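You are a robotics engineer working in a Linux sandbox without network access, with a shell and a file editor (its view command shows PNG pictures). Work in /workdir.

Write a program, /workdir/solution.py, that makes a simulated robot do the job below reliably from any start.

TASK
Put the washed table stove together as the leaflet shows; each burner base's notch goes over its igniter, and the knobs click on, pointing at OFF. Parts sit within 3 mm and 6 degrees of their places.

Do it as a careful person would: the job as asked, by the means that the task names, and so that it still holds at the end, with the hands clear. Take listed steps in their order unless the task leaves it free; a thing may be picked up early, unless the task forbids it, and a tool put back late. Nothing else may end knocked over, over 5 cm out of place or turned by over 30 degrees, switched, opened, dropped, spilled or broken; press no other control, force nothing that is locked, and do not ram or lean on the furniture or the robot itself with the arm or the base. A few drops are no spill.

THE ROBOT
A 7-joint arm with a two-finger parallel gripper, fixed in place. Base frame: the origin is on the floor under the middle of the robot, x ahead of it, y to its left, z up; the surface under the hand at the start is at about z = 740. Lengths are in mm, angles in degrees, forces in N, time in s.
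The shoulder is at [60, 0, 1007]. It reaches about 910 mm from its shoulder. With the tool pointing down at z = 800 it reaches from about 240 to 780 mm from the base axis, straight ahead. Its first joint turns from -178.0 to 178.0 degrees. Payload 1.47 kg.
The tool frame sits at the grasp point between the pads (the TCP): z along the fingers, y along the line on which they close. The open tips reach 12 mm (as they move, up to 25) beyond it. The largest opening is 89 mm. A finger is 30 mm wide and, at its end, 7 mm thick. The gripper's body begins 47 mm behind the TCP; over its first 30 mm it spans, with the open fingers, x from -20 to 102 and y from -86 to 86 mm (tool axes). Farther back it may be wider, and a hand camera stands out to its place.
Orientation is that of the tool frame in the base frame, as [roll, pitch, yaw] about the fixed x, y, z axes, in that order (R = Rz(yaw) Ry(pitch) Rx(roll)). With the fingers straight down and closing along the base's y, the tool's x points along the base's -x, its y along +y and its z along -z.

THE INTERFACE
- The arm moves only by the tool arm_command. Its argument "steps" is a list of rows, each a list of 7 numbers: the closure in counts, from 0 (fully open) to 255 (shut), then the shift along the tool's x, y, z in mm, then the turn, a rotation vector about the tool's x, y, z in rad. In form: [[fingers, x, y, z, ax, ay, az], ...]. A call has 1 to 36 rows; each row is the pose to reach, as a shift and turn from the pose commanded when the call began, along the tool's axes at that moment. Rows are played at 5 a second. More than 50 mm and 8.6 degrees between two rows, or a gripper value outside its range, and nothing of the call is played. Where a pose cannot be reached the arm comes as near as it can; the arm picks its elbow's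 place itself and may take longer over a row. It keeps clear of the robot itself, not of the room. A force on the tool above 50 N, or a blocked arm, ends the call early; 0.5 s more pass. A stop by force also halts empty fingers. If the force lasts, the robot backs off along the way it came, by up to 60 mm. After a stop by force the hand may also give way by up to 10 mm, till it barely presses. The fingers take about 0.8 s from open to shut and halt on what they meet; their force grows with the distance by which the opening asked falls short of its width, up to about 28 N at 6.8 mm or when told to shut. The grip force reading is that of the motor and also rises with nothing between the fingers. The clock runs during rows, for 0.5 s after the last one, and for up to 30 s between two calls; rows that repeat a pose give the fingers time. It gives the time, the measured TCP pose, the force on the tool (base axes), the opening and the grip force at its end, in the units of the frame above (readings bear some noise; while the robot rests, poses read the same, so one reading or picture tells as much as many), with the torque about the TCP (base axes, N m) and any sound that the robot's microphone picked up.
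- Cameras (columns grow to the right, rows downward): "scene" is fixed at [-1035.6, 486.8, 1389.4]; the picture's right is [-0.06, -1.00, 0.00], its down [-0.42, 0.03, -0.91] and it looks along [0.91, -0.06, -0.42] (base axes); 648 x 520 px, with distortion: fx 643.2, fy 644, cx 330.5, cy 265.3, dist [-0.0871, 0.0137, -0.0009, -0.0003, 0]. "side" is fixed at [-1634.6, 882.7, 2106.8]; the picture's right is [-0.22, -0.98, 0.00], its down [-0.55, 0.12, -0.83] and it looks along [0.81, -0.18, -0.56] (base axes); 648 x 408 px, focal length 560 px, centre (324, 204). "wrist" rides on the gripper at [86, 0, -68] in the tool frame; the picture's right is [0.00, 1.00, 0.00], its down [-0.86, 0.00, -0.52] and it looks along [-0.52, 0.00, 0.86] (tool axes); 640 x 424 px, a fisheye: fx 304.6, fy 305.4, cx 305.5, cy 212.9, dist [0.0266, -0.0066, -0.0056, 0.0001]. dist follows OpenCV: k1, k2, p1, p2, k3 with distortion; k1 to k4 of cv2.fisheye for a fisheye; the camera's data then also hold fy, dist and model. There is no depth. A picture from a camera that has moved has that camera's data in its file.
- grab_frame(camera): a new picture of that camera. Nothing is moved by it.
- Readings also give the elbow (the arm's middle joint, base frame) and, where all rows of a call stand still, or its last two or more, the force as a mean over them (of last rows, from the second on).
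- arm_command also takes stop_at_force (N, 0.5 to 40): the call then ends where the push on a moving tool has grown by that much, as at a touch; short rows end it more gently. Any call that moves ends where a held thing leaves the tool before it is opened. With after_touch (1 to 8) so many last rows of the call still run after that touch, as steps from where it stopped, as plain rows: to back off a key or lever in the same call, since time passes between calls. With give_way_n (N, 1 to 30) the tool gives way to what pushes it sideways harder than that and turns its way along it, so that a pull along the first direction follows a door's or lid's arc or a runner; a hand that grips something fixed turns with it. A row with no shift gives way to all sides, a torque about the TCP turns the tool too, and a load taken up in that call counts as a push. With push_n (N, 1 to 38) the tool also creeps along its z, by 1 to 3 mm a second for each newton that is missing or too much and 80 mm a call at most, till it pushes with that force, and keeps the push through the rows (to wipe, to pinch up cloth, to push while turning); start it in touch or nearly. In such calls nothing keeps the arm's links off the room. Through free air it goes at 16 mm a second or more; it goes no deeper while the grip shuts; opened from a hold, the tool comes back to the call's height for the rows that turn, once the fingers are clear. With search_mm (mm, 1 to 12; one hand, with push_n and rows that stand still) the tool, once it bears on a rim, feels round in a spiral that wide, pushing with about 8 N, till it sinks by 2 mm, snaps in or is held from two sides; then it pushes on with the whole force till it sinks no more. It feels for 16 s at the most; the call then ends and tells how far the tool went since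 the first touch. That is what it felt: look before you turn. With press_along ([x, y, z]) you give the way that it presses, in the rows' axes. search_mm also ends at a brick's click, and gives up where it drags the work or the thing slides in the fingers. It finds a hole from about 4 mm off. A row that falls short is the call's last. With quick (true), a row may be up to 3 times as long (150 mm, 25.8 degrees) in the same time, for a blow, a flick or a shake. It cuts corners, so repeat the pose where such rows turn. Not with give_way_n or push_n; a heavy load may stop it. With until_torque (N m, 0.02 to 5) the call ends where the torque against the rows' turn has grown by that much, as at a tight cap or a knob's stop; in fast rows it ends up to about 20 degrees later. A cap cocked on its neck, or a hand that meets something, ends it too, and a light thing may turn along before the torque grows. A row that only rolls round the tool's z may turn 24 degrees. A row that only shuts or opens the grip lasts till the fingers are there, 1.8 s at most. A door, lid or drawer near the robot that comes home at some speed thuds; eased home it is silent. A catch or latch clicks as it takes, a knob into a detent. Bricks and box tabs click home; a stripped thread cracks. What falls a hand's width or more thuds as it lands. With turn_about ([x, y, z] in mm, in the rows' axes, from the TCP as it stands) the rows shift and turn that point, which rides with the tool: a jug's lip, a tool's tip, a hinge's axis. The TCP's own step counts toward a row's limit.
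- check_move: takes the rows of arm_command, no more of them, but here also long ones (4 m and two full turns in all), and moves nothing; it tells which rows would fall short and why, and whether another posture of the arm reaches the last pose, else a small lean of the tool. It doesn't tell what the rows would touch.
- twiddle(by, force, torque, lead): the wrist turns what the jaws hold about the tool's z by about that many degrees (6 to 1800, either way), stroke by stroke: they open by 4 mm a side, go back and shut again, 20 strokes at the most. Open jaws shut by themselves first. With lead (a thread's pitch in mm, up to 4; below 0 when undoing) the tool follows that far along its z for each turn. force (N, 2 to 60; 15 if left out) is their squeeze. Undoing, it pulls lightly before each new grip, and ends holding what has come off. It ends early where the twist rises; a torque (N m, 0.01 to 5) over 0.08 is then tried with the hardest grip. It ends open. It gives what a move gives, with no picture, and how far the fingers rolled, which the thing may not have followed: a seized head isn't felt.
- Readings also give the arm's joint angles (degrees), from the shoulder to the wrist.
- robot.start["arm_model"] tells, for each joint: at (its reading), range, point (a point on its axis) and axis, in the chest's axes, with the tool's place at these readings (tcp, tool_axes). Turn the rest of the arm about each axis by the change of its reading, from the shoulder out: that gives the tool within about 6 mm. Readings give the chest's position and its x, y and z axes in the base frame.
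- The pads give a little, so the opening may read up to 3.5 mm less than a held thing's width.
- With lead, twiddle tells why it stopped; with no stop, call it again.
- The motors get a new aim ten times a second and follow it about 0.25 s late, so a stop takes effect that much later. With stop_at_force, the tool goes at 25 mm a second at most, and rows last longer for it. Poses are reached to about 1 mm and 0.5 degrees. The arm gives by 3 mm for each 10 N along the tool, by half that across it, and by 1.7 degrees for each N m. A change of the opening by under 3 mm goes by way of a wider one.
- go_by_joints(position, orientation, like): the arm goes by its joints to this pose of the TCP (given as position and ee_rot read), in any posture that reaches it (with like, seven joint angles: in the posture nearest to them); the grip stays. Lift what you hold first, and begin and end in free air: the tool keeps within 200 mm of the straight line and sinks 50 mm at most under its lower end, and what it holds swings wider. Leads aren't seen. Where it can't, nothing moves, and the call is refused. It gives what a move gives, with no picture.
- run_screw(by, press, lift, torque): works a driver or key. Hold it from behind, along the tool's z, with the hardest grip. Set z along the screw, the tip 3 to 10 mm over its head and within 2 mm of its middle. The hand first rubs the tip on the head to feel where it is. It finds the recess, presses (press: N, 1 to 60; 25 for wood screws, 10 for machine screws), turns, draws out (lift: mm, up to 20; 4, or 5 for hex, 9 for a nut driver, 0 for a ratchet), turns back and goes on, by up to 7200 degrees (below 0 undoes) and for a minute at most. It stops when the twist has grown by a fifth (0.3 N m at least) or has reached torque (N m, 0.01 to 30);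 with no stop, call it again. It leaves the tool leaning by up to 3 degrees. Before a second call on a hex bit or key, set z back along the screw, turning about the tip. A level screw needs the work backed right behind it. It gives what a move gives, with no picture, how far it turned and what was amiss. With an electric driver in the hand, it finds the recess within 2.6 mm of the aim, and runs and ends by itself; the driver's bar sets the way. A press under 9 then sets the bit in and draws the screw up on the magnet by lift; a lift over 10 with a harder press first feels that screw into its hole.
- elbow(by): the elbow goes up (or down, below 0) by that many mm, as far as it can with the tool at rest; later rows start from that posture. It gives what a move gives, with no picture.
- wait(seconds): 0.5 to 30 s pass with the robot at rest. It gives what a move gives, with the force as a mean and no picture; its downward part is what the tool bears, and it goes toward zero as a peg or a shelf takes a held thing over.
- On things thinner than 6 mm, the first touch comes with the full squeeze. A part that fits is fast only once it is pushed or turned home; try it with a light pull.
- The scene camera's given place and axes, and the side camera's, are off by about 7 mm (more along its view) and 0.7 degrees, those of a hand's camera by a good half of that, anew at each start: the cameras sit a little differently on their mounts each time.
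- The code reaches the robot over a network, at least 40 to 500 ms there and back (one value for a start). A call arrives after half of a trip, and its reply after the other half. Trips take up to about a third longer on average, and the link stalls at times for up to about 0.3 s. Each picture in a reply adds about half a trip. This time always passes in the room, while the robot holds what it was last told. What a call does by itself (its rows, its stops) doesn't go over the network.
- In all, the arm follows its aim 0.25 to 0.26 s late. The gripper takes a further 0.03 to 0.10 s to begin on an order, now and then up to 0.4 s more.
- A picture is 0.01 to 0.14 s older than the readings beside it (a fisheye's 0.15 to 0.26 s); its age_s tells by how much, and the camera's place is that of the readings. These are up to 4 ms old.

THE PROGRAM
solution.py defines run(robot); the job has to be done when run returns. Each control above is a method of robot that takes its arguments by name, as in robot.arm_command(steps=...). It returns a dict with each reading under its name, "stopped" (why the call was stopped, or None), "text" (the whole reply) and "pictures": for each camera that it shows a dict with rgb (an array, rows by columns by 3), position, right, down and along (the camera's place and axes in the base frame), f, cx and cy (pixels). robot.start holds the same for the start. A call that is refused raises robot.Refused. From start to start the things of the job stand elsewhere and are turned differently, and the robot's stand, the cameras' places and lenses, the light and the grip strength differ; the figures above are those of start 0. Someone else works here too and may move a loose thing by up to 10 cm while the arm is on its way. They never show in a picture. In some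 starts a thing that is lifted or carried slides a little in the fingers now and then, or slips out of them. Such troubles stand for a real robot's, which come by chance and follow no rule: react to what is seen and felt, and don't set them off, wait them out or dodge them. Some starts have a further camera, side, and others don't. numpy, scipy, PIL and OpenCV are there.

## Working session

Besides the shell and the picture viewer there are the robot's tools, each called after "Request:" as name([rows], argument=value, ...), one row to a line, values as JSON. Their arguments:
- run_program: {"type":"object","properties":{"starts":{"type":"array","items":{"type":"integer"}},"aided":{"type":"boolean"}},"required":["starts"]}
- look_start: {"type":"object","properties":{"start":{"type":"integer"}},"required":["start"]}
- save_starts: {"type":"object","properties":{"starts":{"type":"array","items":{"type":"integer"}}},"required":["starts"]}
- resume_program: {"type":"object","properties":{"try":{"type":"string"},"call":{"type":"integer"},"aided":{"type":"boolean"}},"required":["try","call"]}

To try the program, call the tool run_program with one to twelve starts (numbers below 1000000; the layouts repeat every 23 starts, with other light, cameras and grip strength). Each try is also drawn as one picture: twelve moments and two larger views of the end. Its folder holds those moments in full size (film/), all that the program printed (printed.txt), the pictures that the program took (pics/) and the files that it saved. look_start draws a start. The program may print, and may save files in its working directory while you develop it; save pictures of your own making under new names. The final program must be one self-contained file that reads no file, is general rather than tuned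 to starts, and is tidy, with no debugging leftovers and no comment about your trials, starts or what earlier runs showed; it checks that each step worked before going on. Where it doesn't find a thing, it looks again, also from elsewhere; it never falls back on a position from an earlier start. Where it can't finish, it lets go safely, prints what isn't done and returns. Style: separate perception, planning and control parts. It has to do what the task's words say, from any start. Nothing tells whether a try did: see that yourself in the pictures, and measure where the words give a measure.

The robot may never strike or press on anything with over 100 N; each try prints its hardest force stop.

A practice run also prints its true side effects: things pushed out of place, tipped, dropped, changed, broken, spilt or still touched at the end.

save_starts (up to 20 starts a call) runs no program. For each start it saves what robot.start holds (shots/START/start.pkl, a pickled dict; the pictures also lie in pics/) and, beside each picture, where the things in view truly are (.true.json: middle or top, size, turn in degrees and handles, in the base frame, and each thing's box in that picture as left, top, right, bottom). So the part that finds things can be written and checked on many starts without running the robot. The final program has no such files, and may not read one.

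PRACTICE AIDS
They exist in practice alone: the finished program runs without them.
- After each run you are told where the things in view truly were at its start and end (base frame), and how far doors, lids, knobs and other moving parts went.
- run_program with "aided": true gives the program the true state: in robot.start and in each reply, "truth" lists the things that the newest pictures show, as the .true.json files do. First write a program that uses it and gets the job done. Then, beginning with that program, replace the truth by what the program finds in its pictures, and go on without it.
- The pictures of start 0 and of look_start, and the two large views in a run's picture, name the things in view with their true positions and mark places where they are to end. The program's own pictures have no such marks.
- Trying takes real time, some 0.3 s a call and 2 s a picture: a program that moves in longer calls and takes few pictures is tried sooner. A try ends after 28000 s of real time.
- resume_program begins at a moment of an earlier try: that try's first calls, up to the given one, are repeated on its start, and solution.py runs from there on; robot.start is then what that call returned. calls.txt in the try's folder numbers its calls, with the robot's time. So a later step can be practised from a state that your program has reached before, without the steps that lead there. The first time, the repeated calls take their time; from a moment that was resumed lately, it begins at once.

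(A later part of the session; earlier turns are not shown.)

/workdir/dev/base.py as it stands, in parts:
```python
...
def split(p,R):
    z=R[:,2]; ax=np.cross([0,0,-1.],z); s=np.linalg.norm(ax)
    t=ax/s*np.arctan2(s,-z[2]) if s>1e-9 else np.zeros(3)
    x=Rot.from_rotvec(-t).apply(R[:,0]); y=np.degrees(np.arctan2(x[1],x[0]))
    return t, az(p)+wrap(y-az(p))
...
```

View /workdir/runs/047_start490/film.png

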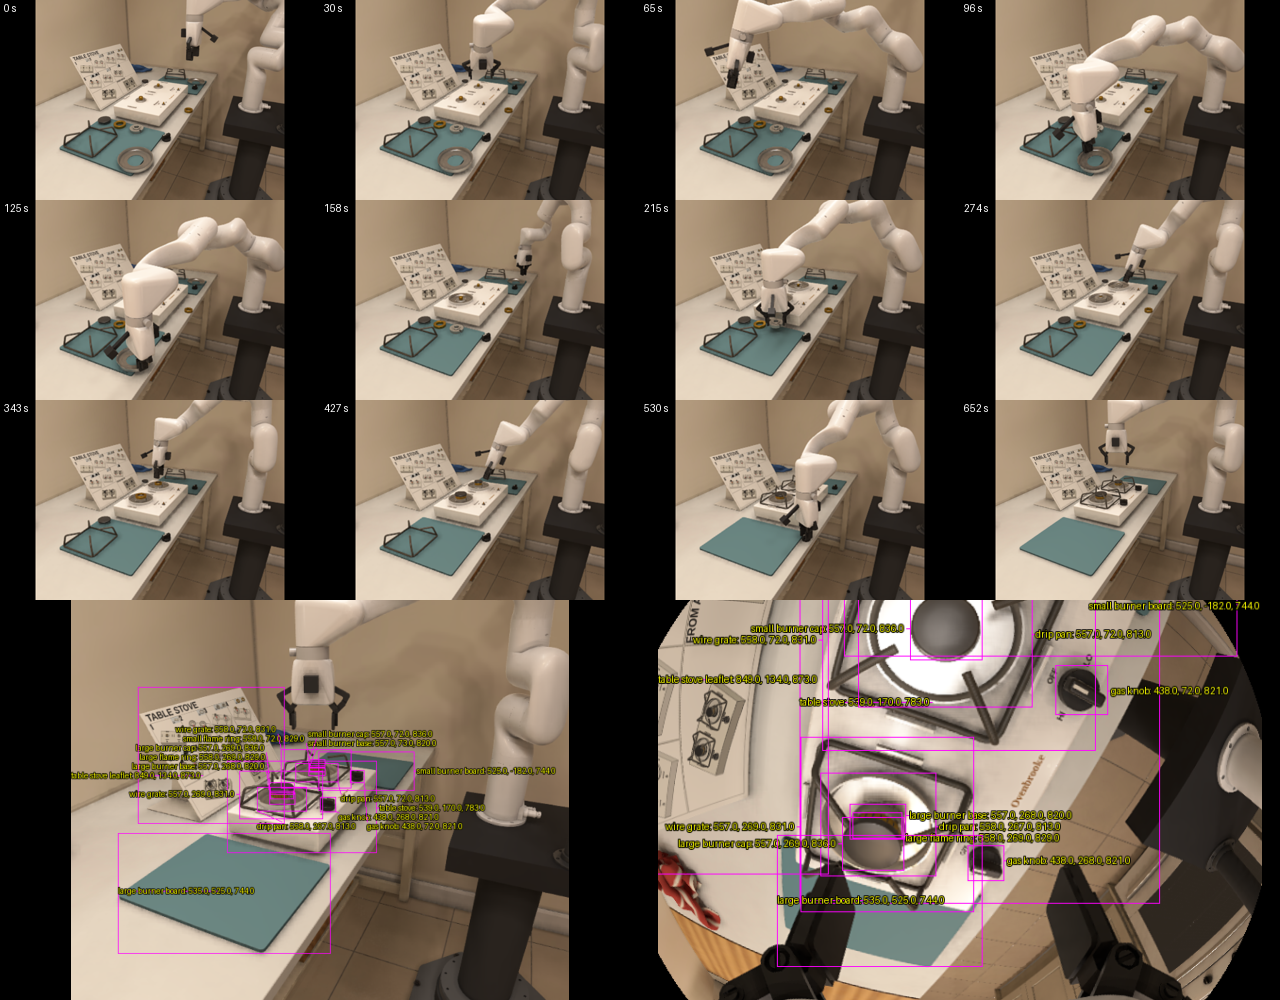

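Request:
run_program(starts=[494,495,496,497,498,499,500,501,502,503,504,505])

```text
start 494: the program ran to its end; ended at 613 s after 300 calls; force stops 0; side effects: none; picture: runs/048_start494/film.png
truly, at the start (base frame, mm): table stove middle [332.0, 431.0, 783.0], turned -45.0 degrees; drip pan middle [-70.0, 627.0, 755.0], turned -154.0 degrees; large burner base middle [114.0, 579.0, 756.0], turned -70.0 degrees; large flame ring middle [174.0, 639.0, 754.0], turned -45.0 degrees; large burner cap middle [233.0, 699.0, 755.0], turned -45.0 degrees; wire grate middle [100.0, 764.0, 773.0], turned -45.0 degrees; drip pan middle [580.0, -4.0, 755.0], turned -19.0 degrees; small burner base middle [472.0, 164.0, 756.0], turned 152.0 degrees; small flame ring middle [295.0, 215.0, 746.0], turned 135.0 degrees; small burner cap middle [654.0, 395.0, 747.0], turned 129.0 degrees; wire grate middle [689.0, 211.0, 773.0], turned 15.0 degrees; gas knob middle [34.0, 472.0, 756.0], turned -41.0 degrees; gas knob middle [391.0, 124.0, 757.0], turned 19.0 degrees; small burner board middle [580.0, 177.0, 744.0], turned -45.0 degrees; table stove leaflet middle [523.0, 622.0, 873.0], turned -45.0 degrees
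truly, at the end (base frame, mm): table stove middle [332.0, 431.0, 783.0], turned -45.0 degrees; drip pan middle [275.0, 513.0, 813.0], turned 177.0 degrees; large burner base middle [275.0, 513.0, 820.0], turned -44.0 degrees; large flame ring middle [276.0, 513.0, 829.0], turned -90.0 degrees; large burner cap middle [275.0, 512.0, 836.0], turned -60.0 degrees; wire grate middle [276.0, 513.0, 831.0], turned -45.0 degrees; drip pan middle [414.0, 375.0, 813.0], turned 26.0 degrees; small burner base middle [415.0, 374.0, 820.0], turned -45.0 degrees; small flame ring middle [415.0, 374.0, 829.0], turned 150.0 degrees; small burner cap middle [415.0, 375.0, 836.0], turned -111.0 degrees; wire grate middle [415.0, 374.0, 831.0], turned 45.0 degrees; gas knob middle [191.0, 428.0, 821.0], turned -44.0 degrees; gas knob middle [330.0, 290.0, 821.0], turned -45.0 degrees; table stove leaflet middle [523.0, 622.0, 873.0], turned -45.0 degrees; small burner board middle [580.0, 177.0, 744.0], turned -45.0 degrees; large burner board middle [78.0, 679.0, 744.0], turned -45.0 degrees
Trouble with the left large burner base: the arm was stopped in row 8: the held thing left the tool; the commanded pose is now the measured one.
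The stove is put together.

start 495: the program ran to its end; ended at 504 s after 287 calls; force stops 0; side effects: none; picture: runs/048_start495/film.png
truly, at the start (base frame, mm): table stove middle [346.0, 383.0, 783.0], turned -44.0 degrees; drip pan middle [-5.0, 593.0, 755.0], turned 82.0 degrees; large burner base middle [121.0, 537.0, 756.0], turned -47.0 degrees; large flame ring middle [209.0, 604.0, 754.0], turned -45.0 degrees; large burner cap middle [269.0, 663.0, 755.0], turned -45.0 degrees; wire grate middle [135.0, 729.0, 773.0], turned -45.0 degrees; drip pan middle [615.0, 1.0, 755.0], turned -82.0 degrees; small burner base middle [520.0, 101.0, 756.0], turned -17.0 degrees; small flame ring middle [595.0, 240.0, 754.0], turned 167.0 degrees; small burner cap middle [635.0, 297.0, 755.0], turned -45.0 degrees; wire grate middle [756.0, 163.0, 772.0], turned -66.0 degrees; gas knob middle [93.0, 465.0, 760.0], turned 139.0 degrees; gas knob middle [428.0, 104.0, 760.0], turned 169.0 degrees
truly, at the end (base frame, mm): table stove middle [346.0, 383.0, 783.0], turned -44.0 degrees; drip pan middle [289.0, 465.0, 813.0], turned 52.0 degrees; large burner base middle [289.0, 465.0, 820.0], turned -45.0 degrees; large flame ring middle [288.0, 465.0, 829.0], turned -104.0 degrees; large burner cap middle [287.0, 465.0, 836.0], turned -45.0 degrees; wire grate middle [289.0, 465.0, 831.0], turned -44.0 degrees; drip pan middle [429.0, 329.0, 813.0], turned -51.0 degrees; small burner base middle [429.0, 329.0, 820.0], turned -45.0 degrees; small flame ring middle [429.0, 329.0, 829.0], turned -177.0 degrees; small burner cap middle [429.0, 329.0, 836.0], turned -30.0 degrees; wire grate middle [430.0, 329.0, 831.0], turned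 -44.0 degrees; gas knob middle [205.0, 379.0, 821.0], turned -43.0 degrees; gas knob middle [346.0, 242.0, 821.0], turned -44.0 degrees; table stove leaflet middle [617.0, 589.0, 873.0], turned -39.0 degrees; large burner board middle [113.0, 643.0, 744.0], turned -45.0 degrees; small burner board middle [615.0, 141.0, 744.0], turned -45.0 degrees
The stove is put together.

start 496: the program ran to its end; ended at 572 s after 275 calls; force stops 0; side effects: none; picture: runs/048_start496/film.png
truly, at the start (base frame, mm): table stove middle [539.0, 120.0, 783.0], turned -90.0 degrees; drip pan middle [441.0, 515.0, 755.0], turned -90.0 degrees; large burner base middle [490.0, 379.0, 756.0], turned -115.0 degrees; large flame ring middle [575.0, 379.0, 754.0], turned -90.0 degrees; large burner cap middle [659.0, 379.0, 755.0], turned -90.0 degrees; wire grate middle [611.0, 520.0, 773.0], turned -90.0 degrees; drip pan middle [522.0, -353.0, 755.0], turned 86.0 degrees; small burner base middle [522.0, -146.0, 756.0], turned -19.0 degrees; small flame ring middle [408.0, -172.0, 754.0], turned -174.0 degrees; small burner cap middle [659.0, -139.0, 755.0], turned -90.0 degrees; wire grate middle [702.0, -278.0, 772.0], turned 65.0 degrees; gas knob middle [354.0, 374.0, 752.0], turned -154.0 degrees; gas knob middle [372.0, -31.0, 752.0], turned -170.0 degrees; small burner board middle [535.0, -235.0, 744.0], turned -90.0 degrees
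truly, at the end (base frame, mm): table stove middle [539.0, 120.0, 783.0], turned -90.0 degrees; drip pan middle [559.0, 219.0, 813.0], turned -120.0 degrees; large burner base middle [557.0, 219.0, 820.0], turned -90.0 degrees; large flame ring middle [558.0, 219.0, 829.0], turned -141.0 degrees; large burner cap middle [559.0, 218.0, 836.0], turned -90.0 degrees; wire grate middle [558.0, 219.0, 831.0], turned -90.0 degrees; drip pan middle [559.0, 23.0, 813.0], turned 131.0 degrees; small burner base middle [557.0, 22.0, 820.0], turned -90.0 degrees; small flame ring middle [558.0, 22.0, 829.0], turned -143.0 degrees; small burner cap middle [558.0, 22.0, 836.0], turned -45.0 degrees; wire grate middle [557.0, 23.0, 831.0], turned 90.0 degrees; gas knob middle [438.0, 218.0, 821.0], turned -90.0 degrees; gas knob middle [438.0, 22.0, 821.0], turned -90.0 degrees; table stove leaflet middle [848.0, 99.0, 873.0], turned -81.0 degrees; small burner board middle [535.0, -235.0, 744.0], turned -90.0 degrees; large burner board middle [535.0, 475.0, 744.0], turned -90.0 degrees
The stove is put together.

start 497: the program ran to its end; ended at 534 s after 273 calls; force stops 0; side effects: none; picture: runs/048_start497/film.png
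truly, at the start (base frame, mm): table stove middle [438.0, 396.0, 783.0], turned -45.0 degrees; drip pan middle [43.0, 599.0, 755.0], turned 127.0 degrees; large burner base middle [220.0, 544.0, 756.0], turned -70.0 degrees; large flame ring middle [280.0, 604.0, 754.0], turned -45.0 degrees; large burner cap middle [339.0, 663.0, 755.0], turned -45.0 degrees; wire grate middle [206.0, 729.0, 773.0], turned -45.0 degrees; drip pan middle [639.0, 31.0, 755.0], turned -39.0 degrees; small burner base middle [608.0, 177.0, 756.0], turned -17.0 degrees; small flame ring middle [557.0, 114.0, 754.0], turned 3.0 degrees; small burner cap middle [721.0, 201.0, 755.0], turned -6.0 degrees; wire grate middle [856.0, 157.0, 771.0], turned 137.0 degrees; gas knob middle [136.0, 472.0, 760.0], turned 42.0 degrees; gas knob middle [397.0, 199.0, 752.0], turned 149.0 degrees
truly, at the end (base frame, mm): table stove middle [438.0, 396.0, 783.0], turned -45.0 degrees; drip pan middle [381.0, 478.0, 813.0], turned 83.0 degrees; large burner base middle [381.0, 477.0, 820.0], turned -45.0 degrees; large flame ring middle [381.0, 479.0, 829.0], turned -105.0 degrees; large burner cap middle [381.0, 479.0, 836.0], turned -60.0 degrees; wire grate middle [382.0, 478.0, 831.0], turned -45.0 degrees; drip pan middle [521.0, 340.0, 813.0], turned -8.0 degrees; small burner base middle [520.0, 339.0, 820.0], turned -43.0 degrees; small flame ring middle [520.0, 340.0, 829.0], turned 33.0 degrees; small burner cap middle [520.0, 340.0, 836.0], turned 23.0 degrees; wire grate middle [521.0, 339.0, 831.0], turned 135.0 degrees; gas knob middle [297.0, 393.0, 821.0], turned -45.0 degrees; gas knob middle [436.0, 255.0, 821.0], turned -45.0 degrees; table stove leaflet middle [634.0, 587.0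, 873.0], turned -46.0 degrees; large burner board middle [184.0, 643.0, 744.0], turned -45.0 degrees; small burner board middle [710.0, 146.0, 744.0], turned -42.0 degrees
The stove is put together.

start 498: the program ran to its end; ended at 563 s after 303 calls; force stops 0; side effects: none; picture: runs/048_start498/film.png
truly, at the start (base frame, mm): table stove middle [439.0, 20.0, 783.0], turned -90.0 degrees; drip pan middle [295.0, 473.0, 755.0], turned 106.0 degrees; large burner base middle [390.0, 279.0, 756.0], turned -115.0 degrees; large flame ring middle [475.0, 279.0, 754.0], turned -90.0 degrees; large burner cap middle [559.0, 279.0, 755.0], turned -90.0 degrees; wire grate middle [511.0, 420.0, 773.0], turned -90.0 degrees; drip pan middle [340.0, -477.0, 754.0], turned -164.0 degrees; small burner base middle [361.0, -356.0, 756.0], turned 4.0 degrees; small flame ring middle [475.0, -239.0, 754.0], turned -90.0 degrees; small burner cap middle [649.0, -290.0, 747.0], turned 49.0 degrees; wire grate middle [541.0, -462.0, 771.0], turned 14.0 degrees; gas knob middle [264.0, 253.0, 757.0], turned -74.0 degrees; gas knob middle [280.0, -221.0, 760.0], turned -37.0 degrees; large burner board middle [435.0, 375.0, 744.0], turned -90.0 degrees
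truly, at the end (base frame, mm): table stove middle [439.0, 20.0, 783.0], turned -90.0 degrees; drip pan middle [458.0, 119.0, 813.0], turned 61.0 degrees; large burner base middle [458.0, 118.0, 820.0], turned -91.0 degrees; large flame ring middle [457.0, 118.0, 829.0], turned -150.0 degrees; large burner cap middle [457.0, 118.0, 836.0], turned -104.0 degrees; wire grate middle [457.0, 117.0, 831.0], turned -90.0 degrees; drip pan middle [457.0, -78.0, 813.0], turned -121.0 degrees; small burner base middle [458.0, -77.0, 820.0], turned -89.0 degrees; small flame ring middle [457.0, -78.0, 829.0], turned -45.0 degrees; small burner cap middle [457.0, -78.0, 836.0], turned 120.0 degrees; wire grate middle [458.0, -77.0, 831.0], turned 0.0 degrees; gas knob middle [338.0, 118.0, 821.0], turned -90.0 degrees; gas knob middle [338.0, -78.0, 821.0], turned -90.0 degrees; table stove leaflet middle [737.0, -16.0, 873.0], turned -97.0 degrees; small burner board middle [435.0, -335.0, 744.0], turned -90.0 degrees; large burner board middle [435.0, 375.0, 744.0], turned -90.0 degrees
Trouble with the right drip pan: it was not seen again where it had been.
Trouble with the right small burner cap: no grasp is in reach and clear.
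The stove is put together.

start 499: the program ran to its end; ended at 571 s after 274 calls; force stops 0; side effects: none; picture: runs/048_start499/film.png
truly, at the start (base frame, mm): table stove middle [297.0, 396.0, 783.0], turned -45.0 degrees; drip pan middle [-52.0, 605.0, 755.0], turned -45.0 degrees; large burner base middle [99.0, 548.0, 756.0], turned 45.0 degrees; large flame ring middle [139.0, 604.0, 754.0], turned -45.0 degrees; large burner cap middle [198.0, 663.0, 755.0], turned -45.0 degrees; wire grate middle [64.0, 729.0, 773.0], turned -45.0 degrees; drip pan middle [558.0, -2.0, 755.0], turned -167.0 degrees; small burner base middle [445.0, 177.0, 756.0], turned -20.0 degrees; small flame ring middle [505.0, 238.0, 754.0], turned -45.0 degrees; small burner cap middle [564.0, 297.0, 755.0], turned -45.0 degrees; wire grate middle [696.0, 234.0, 772.0], turned 155.0 degrees; gas knob middle [-4.0, 511.0, 760.0], turned 105.0 degrees; gas knob middle [479.0, 118.0, 760.0], turned -140.0 degrees; small burner board middle [544.0, 141.0, 744.0], turned -45.0 degrees
truly, at the end (base frame, mm): table stove middle [297.0, 396.0, 783.0], turned -45.0 degrees; drip pan middle [240.0, 479.0, 813.0], turned -75.0 degrees; large burner base middle [240.0, 478.0, 820.0], turned -45.0 degrees; large flame ring middle [241.0, 478.0, 829.0], turned -90.0 degrees; large burner cap middle [240.0, 479.0, 836.0], turned -60.0 degrees; wire grate middle [241.0, 478.0, 831.0], turned -45.0 degrees; drip pan middle [379.0, 339.0, 813.0], turned -122.0 degrees; small burner base middle [379.0, 340.0, 820.0], turned -45.0 degrees; small flame ring middle [380.0, 340.0, 829.0], turned 21.0 degrees; small burner cap middle [379.0, 340.0, 836.0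], turned -15.0 degrees; wire grate middle [379.0, 339.0, 831.0], turned -135.0 degrees; gas knob middle [156.0, 393.0, 821.0], turned -45.0 degrees; gas knob middle [294.0, 255.0, 821.0], turned -45.0 degrees; table stove leaflet middle [549.0, 565.0, 873.0], turned -37.0 degrees; large burner board middle [42.0, 643.0, 744.0], turned -45.0 degrees; small burner board middle [544.0, 141.0, 744.0], turned -45.0 degrees
The stove is put together.

start 500: the program ran to its end; ended at 513 s after 276 calls; force stops 0; side effects: none; picture: runs/048_start500/film.png
truly, at the start (base frame, mm): table stove middle [332.0, 431.0, 783.0], turned -45.0 degrees; drip pan middle [-45.0, 697.0, 755.0], turned -136.0 degrees; large burner base middle [61.0, 571.0, 756.0], turned -116.0 degrees; large flame ring middle [150.0, 621.0, 754.0], turned 128.0 degrees; large burner cap middle [233.0, 699.0, 755.0], turned -45.0 degrees; wire grate middle [100.0, 764.0, 773.0], turned -45.0 degrees; drip pan middle [517.0, 38.0, 755.0], turned 174.0 degrees; small burner base middle [463.0, 187.0, 756.0], turned -180.0 degrees; small flame ring middle [514.0, 271.0, 754.0], turned 39.0 degrees; small burner cap middle [597.0, 326.0, 755.0], turned -46.0 degrees; wire grate middle [704.0, 200.0, 773.0], turned 27.0 degrees; gas knob middle [7.0, 486.0, 752.0], turned -24.0 degrees; gas knob middle [379.0, 124.0, 757.0], turned 109.0 degrees; small burner board middle [575.0, 170.0, 744.0], turned -46.0 degrees
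truly, at the end (base frame, mm): table stove middle [332.0, 431.0, 783.0], turned -45.0 degrees; drip pan middle [276.0, 513.0, 813.0], turned -166.0 degrees; large burner base middle [276.0, 513.0, 820.0], turned -45.0 degrees; large flame ring middle [276.0, 513.0, 829.0], turned 83.0 degrees; large burner cap middle [276.0, 514.0, 836.0], turned -60.0 degrees; wire grate middle [276.0, 514.0, 831.0], turned -45.0 degrees; drip pan middle [414.0, 375.0, 813.0], turned -141.0 degrees; small burner base middle [414.0, 374.0, 820.0], turned -44.0 degrees; small flame ring middle [414.0, 375.0, 829.0], turned 128.0 degrees; small burner cap middle [415.0, 374.0, 836.0], turned -15.0 degrees; wire grate middle [415.0, 375.0, 831.0], turned 135.0 degrees; gas knob middle [191.0, 428.0, 821.0], turned -45.0 degrees; gas knob middle [330.0, 290.0, 821.0], turned -47.0 degrees; table stove leaflet middle [550.0, 660.0, 873.0], turned -40.0 degrees; large burner board middle [78.0, 679.0, 744.0], turned -45.0 degrees; small burner board middle [575.0, 170.0, 744.0], turned -46.0 degrees
The stove is put together.

start 501: the program ran to its end; ended at 580 s after 284 calls; force stops 0; side effects: none; picture: runs/048_start501/film.png
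truly, at the start (base frame, mm): table stove middle [261.0, 431.0, 783.0], turned -45.0 degrees; drip pan middle [-110.0, 610.0, 755.0], turned -123.0 degrees; large burner base middle [43.0, 579.0, 756.0], turned -70.0 degrees; large flame ring middle [103.0, 639.0, 754.0], turned -45.0 degrees; large burner cap middle [163.0, 699.0, 755.0], turned -45.0 degrees; wire grate middle [29.0, 764.0, 773.0], turned -45.0 degrees; drip pan middle [468.0, 44.0, 755.0], turned 115.0 degrees; small burner base middle [417.0, 174.0, 756.0], turned 49.0 degrees; small flame ring middle [184.0, 248.0, 746.0], turned 34.0 degrees; small burner cap middle [529.0, 332.0, 755.0], turned -45.0 degrees; wire grate middle [691.0, 181.0, 770.0], turned 146.0 degrees; gas knob middle [-34.0, 476.0, 757.0], turned -111.0 degrees; gas knob middle [289.0, 168.0, 752.0], turned 65.0 degrees; table stove leaflet middle [464.0, 639.0, 873.0], turned -46.0 degrees; small burner board middle [509.0, 177.0, 744.0], turned -45.0 degrees
truly, at the end (base frame, mm): table stove middle [261.0, 431.0, 783.0], turned -45.0 degrees; drip pan middle [206.0, 513.0, 813.0], turned -153.0 degrees; large burner base middle [205.0, 513.0, 820.0], turned -45.0 degrees; large flame ring middle [205.0, 514.0, 829.0], turned -76.0 degrees; large burner cap middle [205.0, 513.0, 836.0], turned -45.0 degrees; wire grate middle [205.0, 514.0, 831.0], turned -136.0 degrees; drip pan middle [344.0, 375.0, 813.0], turned 160.0 degrees; small burner base middle [344.0, 375.0, 820.0], turned -44.0 degrees; small flame ring middle [343.0, 375.0, 829.0], turned -131.0 degrees; small burner cap middle [343.0, 375.0, 836.0], turned -15.0 degrees; wire grate middle [344.0, 375.0, 831.0], turned -135.0 degrees; gas knob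 middle [120.0, 429.0, 821.0], turned -45.0 degrees; gas knob middle [259.0, 290.0, 821.0], turned -45.0 degrees; table stove leaflet middle [464.0, 639.0, 873.0], turned -46.0 degrees; large burner board middle [7.0, 679.0, 744.0], turned -45.0 degrees; small burner board middle [509.0, 177.0, 744.0], turned -45.0 degrees
The stove is put together.

start 502: the program ran to its end; ended at 549 s after 286 calls; force stops 0; side effects: none; picture: runs/048_start502/film.png
truly, at the start (base frame, mm): table stove middle [297.0, 396.0, 783.0], turned -45.0 degrees; drip pan middle [-93.0, 650.0, 755.0], turned -4.0 degrees; large burner base middle [89.0, 557.0, 756.0], turned -70.0 degrees; large flame ring middle [149.0, 617.0, 754.0], turned -45.0 degrees; large burner cap middle [209.0, 677.0, 755.0], turned -45.0 degrees; wire grate middle [75.0, 742.0, 773.0], turned -45.0 degrees; drip pan middle [513.0, 18.0, 755.0], turned -77.0 degrees; small burner base middle [438.0, 185.0, 756.0], turned -156.0 degrees; small flame ring middle [642.0, 364.0, 746.0], turned 31.0 degrees; small burner cap middle [564.0, 297.0, 755.0], turned -45.0 degrees; wire grate middle [717.0, 178.0, 770.0], turned 10.0 degrees; gas knob middle [-16.0, 449.0, 752.0], turned -65.0 degrees; gas knob middle [393.0, 82.0, 760.0], turned 83.0 degrees; table stove leaflet middle [513.0, 614.0, 873.0], turned -40.0 degrees
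truly, at the end (base frame, mm): table stove middle [297.0, 396.0, 783.0], turned -45.0 degrees; drip pan middle [240.0, 479.0, 813.0], turned -34.0 degrees; large burner base middle [240.0, 478.0, 820.0], turned -45.0 degrees; large flame ring middle [240.0, 479.0, 829.0], turned -90.0 degrees; large burner cap middle [239.0, 479.0, 836.0], turned -60.0 degrees; wire grate middle [240.0, 479.0, 831.0], turned -45.0 degrees; drip pan middle [380.0, 339.0, 813.0], turned -28.0 degrees; small burner base middle [378.0, 340.0, 820.0], turned -45.0 degrees; small flame ring middle [379.0, 339.0, 829.0], turned 136.0 degrees; small burner cap middle [378.0, 340.0, 836.0], turned -15.0 degrees; wire grate middle [378.0, 339.0, 831.0], turned 45.0 degrees; gas knob middle [156.0, 393.0, 821.0], turned -45.0 degrees; gas knob middle [294.0, 255.0, 821.0], turned -46.0 degrees; table stove leaflet middle [513.0, 614.0, 873.0], turned -40.0 degrees; small burner board middle [544.0, 141.0, 744.0], turned -45.0 degrees; large burner board middle [53.0, 657.0, 744.0], turned -45.0 degrees
The stove is put together.

start 503: the program ran to its end; ended at 576 s after 285 calls; force stops 0; side effects: none; picture: runs/048_start503/film.png
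truly, at the start (base frame, mm): table stove middle [403.0, 360.0, 783.0], turned -45.0 degrees; drip pan middle [14.0, 553.0, 755.0], turned 49.0 degrees; large burner base middle [175.0, 521.0, 756.0], turned -146.0 degrees; large flame ring middle [245.0, 569.0, 754.0], turned -45.0 degrees; large burner cap middle [304.0, 628.0, 755.0], turned -45.0 degrees; wire grate middle [170.0, 694.0, 773.0], turned -45.0 degrees; drip pan middle [692.0, -40.0, 754.0], turned 156.0 degrees; small burner base middle [466.0, 61.0, 756.0], turned -103.0 degrees; small flame ring middle [535.0, -36.0, 754.0], turned -20.0 degrees; small burner cap middle [753.0, 338.0, 747.0], turned 175.0 degrees; wire grate middle [782.0, 181.0, 772.0], turned 138.0 degrees; gas knob middle [141.0, 388.0, 752.0], turned -156.0 degrees; gas knob middle [381.0, 120.0, 752.0], turned 54.0 degrees; small burner board middle [630.0, 93.0, 744.0], turned -45.0 degrees
truly, at the end (base frame, mm): table stove middle [403.0, 360.0, 783.0], turned -45.0 degrees; drip pan middle [346.0, 443.0, 813.0], turned 19.0 degrees; large burner base middle [346.0, 443.0, 820.0], turned -45.0 degrees; large flame ring middle [347.0, 442.0, 829.0], turned -105.0 degrees; large burner cap middle [346.0, 442.0, 836.0], turned -60.0 degrees; wire grate middle [346.0, 442.0, 831.0], turned -45.0 degrees; drip pan middle [485.0, 304.0, 813.0], turned -159.0 degrees; small burner base middle [485.0, 304.0, 820.0], turned -45.0 degrees; small flame ring middle [485.0, 305.0, 829.0], turned 12.0 degrees; small burner cap middle [485.0, 304.0, 836.0], turned 116.0 degrees; wire grate middle [485.0, 304.0, 831.0], turned 135.0 degrees; gas knob middle [262.0, 358.0, 821.0], turned -44.0 degrees; gas knob middle [400.0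, 219.0, 821.0], turned -44.0 degrees; table stove leaflet middle [593.0, 554.0, 873.0], turned -46.0 degrees; small burner board middle [630.0, 93.0, 744.0], turned -45.0 degrees; large burner board middle [148.0, 608.0, 744.0], turned -45.0 degrees
The stove is put together.

start 504: the program ran to its end; ended at 537 s after 283 calls; force stops 0; side effects: none; picture: runs/048_start504/film.png
truly, at the start (base frame, mm): table stove middle [342.0, 444.0, 783.0], turned -43.0 degrees; drip pan middle [-23.0, 706.0, 755.0], turned -58.0 degrees; large burner base middle [128.0, 601.0, 756.0], turned 143.0 degrees; large flame ring middle [209.0, 675.0, 754.0], turned -45.0 degrees; large burner cap middle [269.0, 734.0, 755.0], turned -45.0 degrees; wire grate middle [135.0, 800.0, 773.0], turned -45.0 degrees; drip pan middle [629.0, 182.0, 755.0], turned 33.0 degrees; small burner base middle [515.0, 248.0, 756.0], turned -20.0 degrees; small flame ring middle [564.0, 51.0, 754.0], turned 96.0 degrees; small burner cap middle [615.0, 362.0, 755.0], turned 161.0 degrees; wire grate middle [755.0, 313.0, 772.0], turned -140.0 degrees; gas knob middle [63.0, 513.0, 756.0], turned -4.0 degrees; gas knob middle [477.0, 139.0, 760.0], turned 6.0 degrees
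truly, at the end (base frame, mm): table stove middle [342.0, 444.0, 783.0], turned -43.0 degrees; drip pan middle [283.0, 524.0, 813.0], turned -87.0 degrees; large burner base middle [282.0, 524.0, 820.0], turned -43.0 degrees; large flame ring middle [282.0, 525.0, 829.0], turned -89.0 degrees; large burner cap middle [282.0, 524.0, 836.0], turned -43.0 degrees; wire grate middle [283.0, 524.0, 831.0], turned -43.0 degrees; drip pan middle [426.0, 391.0, 813.0], turned 65.0 degrees; small burner base middle [426.0, 391.0, 820.0], turned -43.0 degrees; small flame ring middle [426.0, 390.0, 829.0], turned 128.0 degrees; small burner cap middle [425.0, 390.0, 836.0], turned -167.0 degrees; wire grate middle [426.0, 391.0, 831.0], turned -133.0 degrees; gas knob middle [201.0, 435.0, 821.0], turned -43.0 degrees; gas knob middle [345.0, 303.0, 821.0], turned -43.0 degrees; table stove leaflet middle [578.0, 670.0, 873.0], turned -45.0 degrees; large burner board middle [113.0, 714.0, 744.0], turned -45.0 degrees; small burner board middle [615.0, 212.0, 744.0], turned -45.0 degrees
The stove is put together.

start 505: the program ran to its end; ended at 531 s after 277 calls; force stops 0; side effects: none; picture: runs/048_start505/film.png
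truly, at the start (base frame, mm): table stove middle [261.0, 431.0, 783.0], turned -45.0 degrees; drip pan middle [-155.0, 695.0, 755.0], turned 34.0 degrees; large burner base middle [5.0, 543.0, 756.0], turned -122.0 degrees; large flame ring middle [103.0, 639.0, 754.0], turned -45.0 degrees; large burner cap middle [163.0, 699.0, 755.0], turned -45.0 degrees; wire grate middle [29.0, 764.0, 773.0], turned -45.0 degrees; drip pan middle [470.0, 19.0, 755.0], turned -7.0 degrees; small burner base middle [376.0, 188.0, 756.0], turned 94.0 degrees; small flame ring middle [505.0, 301.0, 754.0], turned 179.0 degrees; small burner cap middle [575.0, 352.0, 751.0], turned -168.0 degrees; wire grate middle [657.0, 199.0, 772.0], turned -5.0 degrees; gas knob middle [-33.0, 472.0, 757.0], turned 59.0 degrees; gas knob middle [258.0, 174.0, 752.0], turned 11.0 degrees; table stove leaflet middle [463.0, 636.0, 873.0], turned -40.0 degrees; small burner board middle [509.0, 177.0, 744.0], turned -45.0 degrees
truly, at the end (base frame, mm): table stove middle [261.0, 431.0, 783.0], turned -45.0 degrees; drip pan middle [206.0, 513.0, 813.0], turned 20.0 degrees; large burner base middle [205.0, 513.0, 820.0], turned -45.0 degrees; large flame ring middle [205.0, 513.0, 829.0], turned -75.0 degrees; large burner cap middle [206.0, 512.0, 836.0], turned -45.0 degrees; wire grate middle [205.0, 513.0, 831.0], turned -135.0 degrees; drip pan middle [344.0, 375.0, 813.0], turned 38.0 degrees; small burner base middle [344.0, 375.0, 820.0], turned -45.0 degrees; small flame ring middle [344.0, 376.0, 829.0], turned -120.0 degrees; small burner cap middle [344.0, 376.0, 836.0], turned -151.0 degrees; wire grate middle [343.0, 375.0, 831.0], turned 45.0 degrees; gas knob middle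 [120.0, 429.0, 821.0], turned -45.0 degrees; gas knob middle [259.0, 290.0, 821.0], turned -45.0 degrees; table stove leaflet middle [463.0, 636.0, 873.0], turned -40.0 degrees; large burner board middle [7.0, 679.0, 744.0], turned -45.0 degrees; small burner board middle [509.0, 177.0, 744.0], turned -45.0 degrees
The stove is put together.
```

```bash
cd /workdir; cat > /tmp/m.py <<'EOF'
import numpy as np
# start: stove x y yaw | left pan, base, ring, cap, grate | right ditto | knobs | yaws: baseL grateL baseR grateR knobL knobR
D='''473 539 120 -90 558 218 558 219 558 218 557 219 558 217 558 21 557 23 558 22 558 22 559 22 438 218 438 22 -90 -90 -90 90 -89 -90
483 297 466 -45 240 549 240 549 240 550 239 549 240 547 380 410 378 410 378 410 378 410 379 410 156 464 294 325 -45 45 -47 45 -45 -46
484 367 396 -45 312 477 311 478 312 478 311 478 311 477 449 340 449 339 449 340 450 341 450 340 226 393 365 255 -46 -45 -45 -45 -45 -45
485 282 452 -46 229 536 228 536 229 536 228 536 228 537 363 395 363 394 363 393 363 394 364 393 141 453 277 311 -46 -46 -46 -136 -46 -46
486 289 461 -44 232 544 231 542 231 542 231 541 233 543 373 405 372 406 372 406 372 406 372 406 148 457 288 320 -44 46 -44 46 -44 -44
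487 539 170 -90 558 267 558 269 557 268 557 268 558 267 558 73 558 72 558 72 558 72 557 72 438 268 438 72 -90 179 -90 -180 -90 -90
488 367 396 -45 310 478 311 478 311 477 310 478 311 478 449 340 449 339 449 340 449 339 450 340 226 393 365 254 -46 -45 -45 -135 -45 -44
489 358 383 -44 302 465 300 464 300 465 300 465 300 464 441 329 442 328 442 329 442 329 442 329 217 378 358 242 -45 -44 -45 -134 -44 -44
490 539 170 -90 558 267 557 268 558 269 557 269 557 269 557 72 557 73 558 72 557 72 558 72 438 268 438 72 -91 180 -90 90 -90 -89
491 431 -403 -135 513 -347 513 -347 514 -348 514 -347 513 -346 374 -485 375 -485 375 -485 375 -485 375 -484 428 -262 290 -400 -136 -135 -135 -44 -135 -135
492 367 396 -45 312 478 312 478 312 478 311 477 311 478 449 339 449 340 449 340 449 340 450 340 226 393 365 255 -45 -45 -45 135 -46 -46
493 540 20 -90 558 119 558 118 557 118 558 118 557 118 558 -79 558 -78 557 -78 558 -78 559 -77 438 118 438 -78 -90 -90 -90 -90 -90 -89
494 332 431 -45 275 513 275 513 276 513 275 512 276 513 414 375 415 374 415 374 415 375 415 374 191 428 330 290 -44 -45 -45 45 -44 -45
495 346 383 -44 289 465 289 465 288 465 287 465 289 465 429 329 429 329 429 329 429 329 430 329 205 379 346 242 -45 -44 -45 -44 -43 -44
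496 539 120 -90 559 219 557 219 558 219 559 218 558 219 559 23 557 22 558 22 558 22 557 23 438 218 438 22 -90 -90 -90 90 -90 -90
497 438 396 -45 381 478 381 477 381 479 381 479 382 478 521 340 520 339 520 340 520 340 521 339 297 393 436 255 -45 -45 -43 135 -45 -45
498 439 20 -90 458 119 458 118 457 118 457 118 457 117 457 -78 458 -77 457 -78 457 -78 458 -77 338 118 338 -78 -91 -90 -89 0 -90 -90
499 297 396 -45 240 479 240 478 241 478 240 479 241 478 379 339 379 340 380 340 379 340 379 339 156 393 294 255 -45 -45 -45 -135 -45 -45
500 332 431 -45 276 513 276 513 276 513 276 514 276 514 414 375 414 374 414 375 415 374 415 375 191 428 330 290 -45 -45 -44 135 -45 -47
501 261 431 -45 206 513 205 513 205 514 205 513 205 514 344 375 344 375 343 375 343 375 344 375 120 429 259 290 -45 -136 -44 -135 -45 -45
502 297 396 -45 240 479 240 478 240 479 239 479 240 479 380 339 378 340 379 339 378 340 378 339 156 393 294 255 -45 -45 -45 45 -45 -46
503 403 360 -45 346 443 346 443 347 442 346 442 346 442 485 304 485 304 485 305 485 304 485 304 262 358 400 219 -45 -45 -45 135 -44 -44
504 342 444 -43 283 524 282 524 282 525 282 524 283 524 426 391 426 391 426 390 425 390 426 391 201 435 345 303 -43 -43 -43 -133 -43 -43
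505 261 431 -45 206 513 205 513 205 513 206 512 205 513 344 375 344 375 344 376 344 376 343 375 120 429 259 290 -45 -135 -45 45 -45 -45'''
P=np.array([(-98,19)]*5+[(98,19)]*5+[(-98,-101),(98,-101)])
for l in D.split('\n'):
    v=np.array(l.split(),float); a=np.radians(v[3]); R=np.array([[np.cos(a),-np.sin(a)],[np.sin(a),np.cos(a)]])
    e=np.linalg.norm(v[4:28].reshape(12,2)-v[1:3]-P@R.T,axis=1); per=np.array([360,90,360,90,360,360]); y=np.abs((v[28:]-v[3]+per/2)%per-per/2)
    print(int(v[0]),'%.1f mm %.0f deg'%(e.max(),y.max()),end=' | ')
EOF
python3 /tmp/m.py; echo; md5sum solution.py runs/04[78]_*/solution.py | cut -c1-32 | uniq -c; grep -nE "#DBG|open\(|pickle|truth|\blog\(|trial|practice" solution.py; grep -nE "^\s*#[^=]*$" solution.py | grep -v "# ----" | cut -c1-150
```

```text
473 1.4 mm 1 deg | 483 2.2 mm 2 deg | 484 1.9 mm 1 deg | 485 1.9 mm 0 deg | 486 1.9 mm 0 deg | 487 1.0 mm 1 deg | 488 1.7 mm 1 deg | 489 1.3 mm 1 deg | 490 1.4 mm 1 deg | 491 1.7 mm 1 deg | 492 1.7 mm 1 deg | 493 2.0 mm 1 deg | 494 2.1 mm 1 deg | 495 1.7 mm 1 deg | 496 1.4 mm 0 deg | 497 2.1 mm 2 deg | 498 1.4 mm 1 deg | 499 1.4 mm 0 deg | 500 1.4 mm 2 deg | 501 1.1 mm 1 deg | 502 2.2 mm 1 deg | 503 1.4 mm 1 deg | 504 2.0 mm 0 deg | 505 1.9 mm 0 deg | 
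     25 e418812567283a6fff4ac590b8048369
816:    red = np.log(view.colours(pixels)[..., 0].mean(0) + 20)
17:# Geometry
98:# What the things and the hand measure
137:# The stove's frame lies in its top, midway between the jets: x to the small burner, y to OFF.
142:# The leaflet is a card stand behind the stove; its frame is at the middle of its front edge.
278:# Perception: pictures, outlines and their fit
281:# An edge's tone is the change of red, green and blue that is expected across it, outward.
604:# Perception: finding the stove and the leaflet
725:# Perception: finding the loose parts
956:# Perception: a part from close by
1038:# Planning: the arm's reach
1050:    # The lowest and highest joint angles to plan with: as a rule, and where nothing else will do.
1122:# Planning: room for the hand
1200:# Planning: grasps, views and paths
1252:        # Pads that meet the bar's corners turn the knob after they have closed.
1433:# Control
1582:# The job
1802:            # A place that has failed twice may hold a mere likeness, so the search goes on first.
1876:        # A pan that lies on a rim tilts in the fingers, so only its miss to the side tells of that.
2039:        # A knob that has clicked is fast, and must not be pulled off for another try.
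2043:        # A pan sits as flat beside its burner as round it, so there the stove is checked as well.
```

View /workdir/runs/048_start498/film.png

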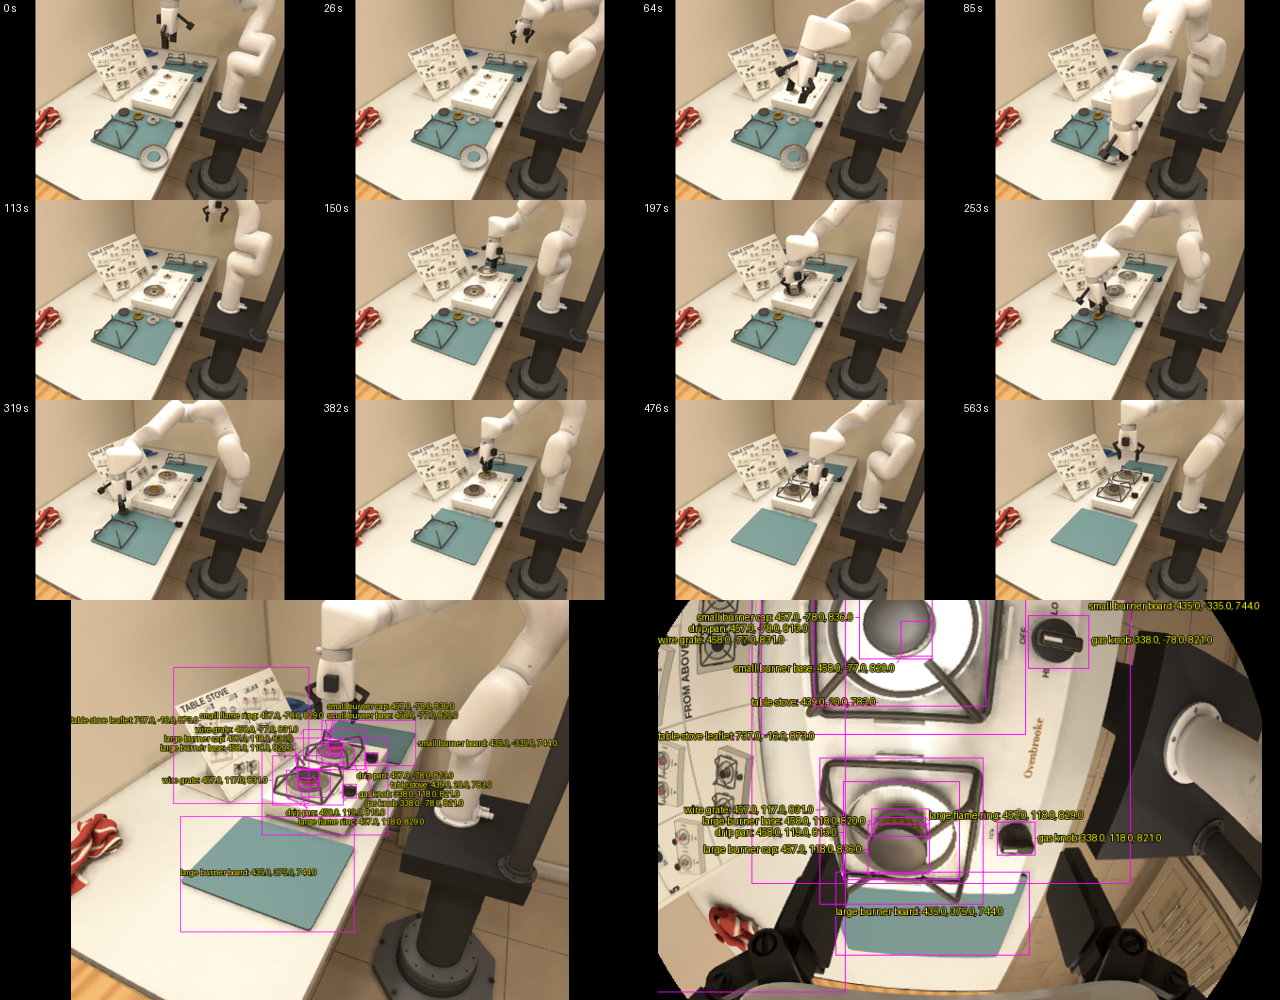

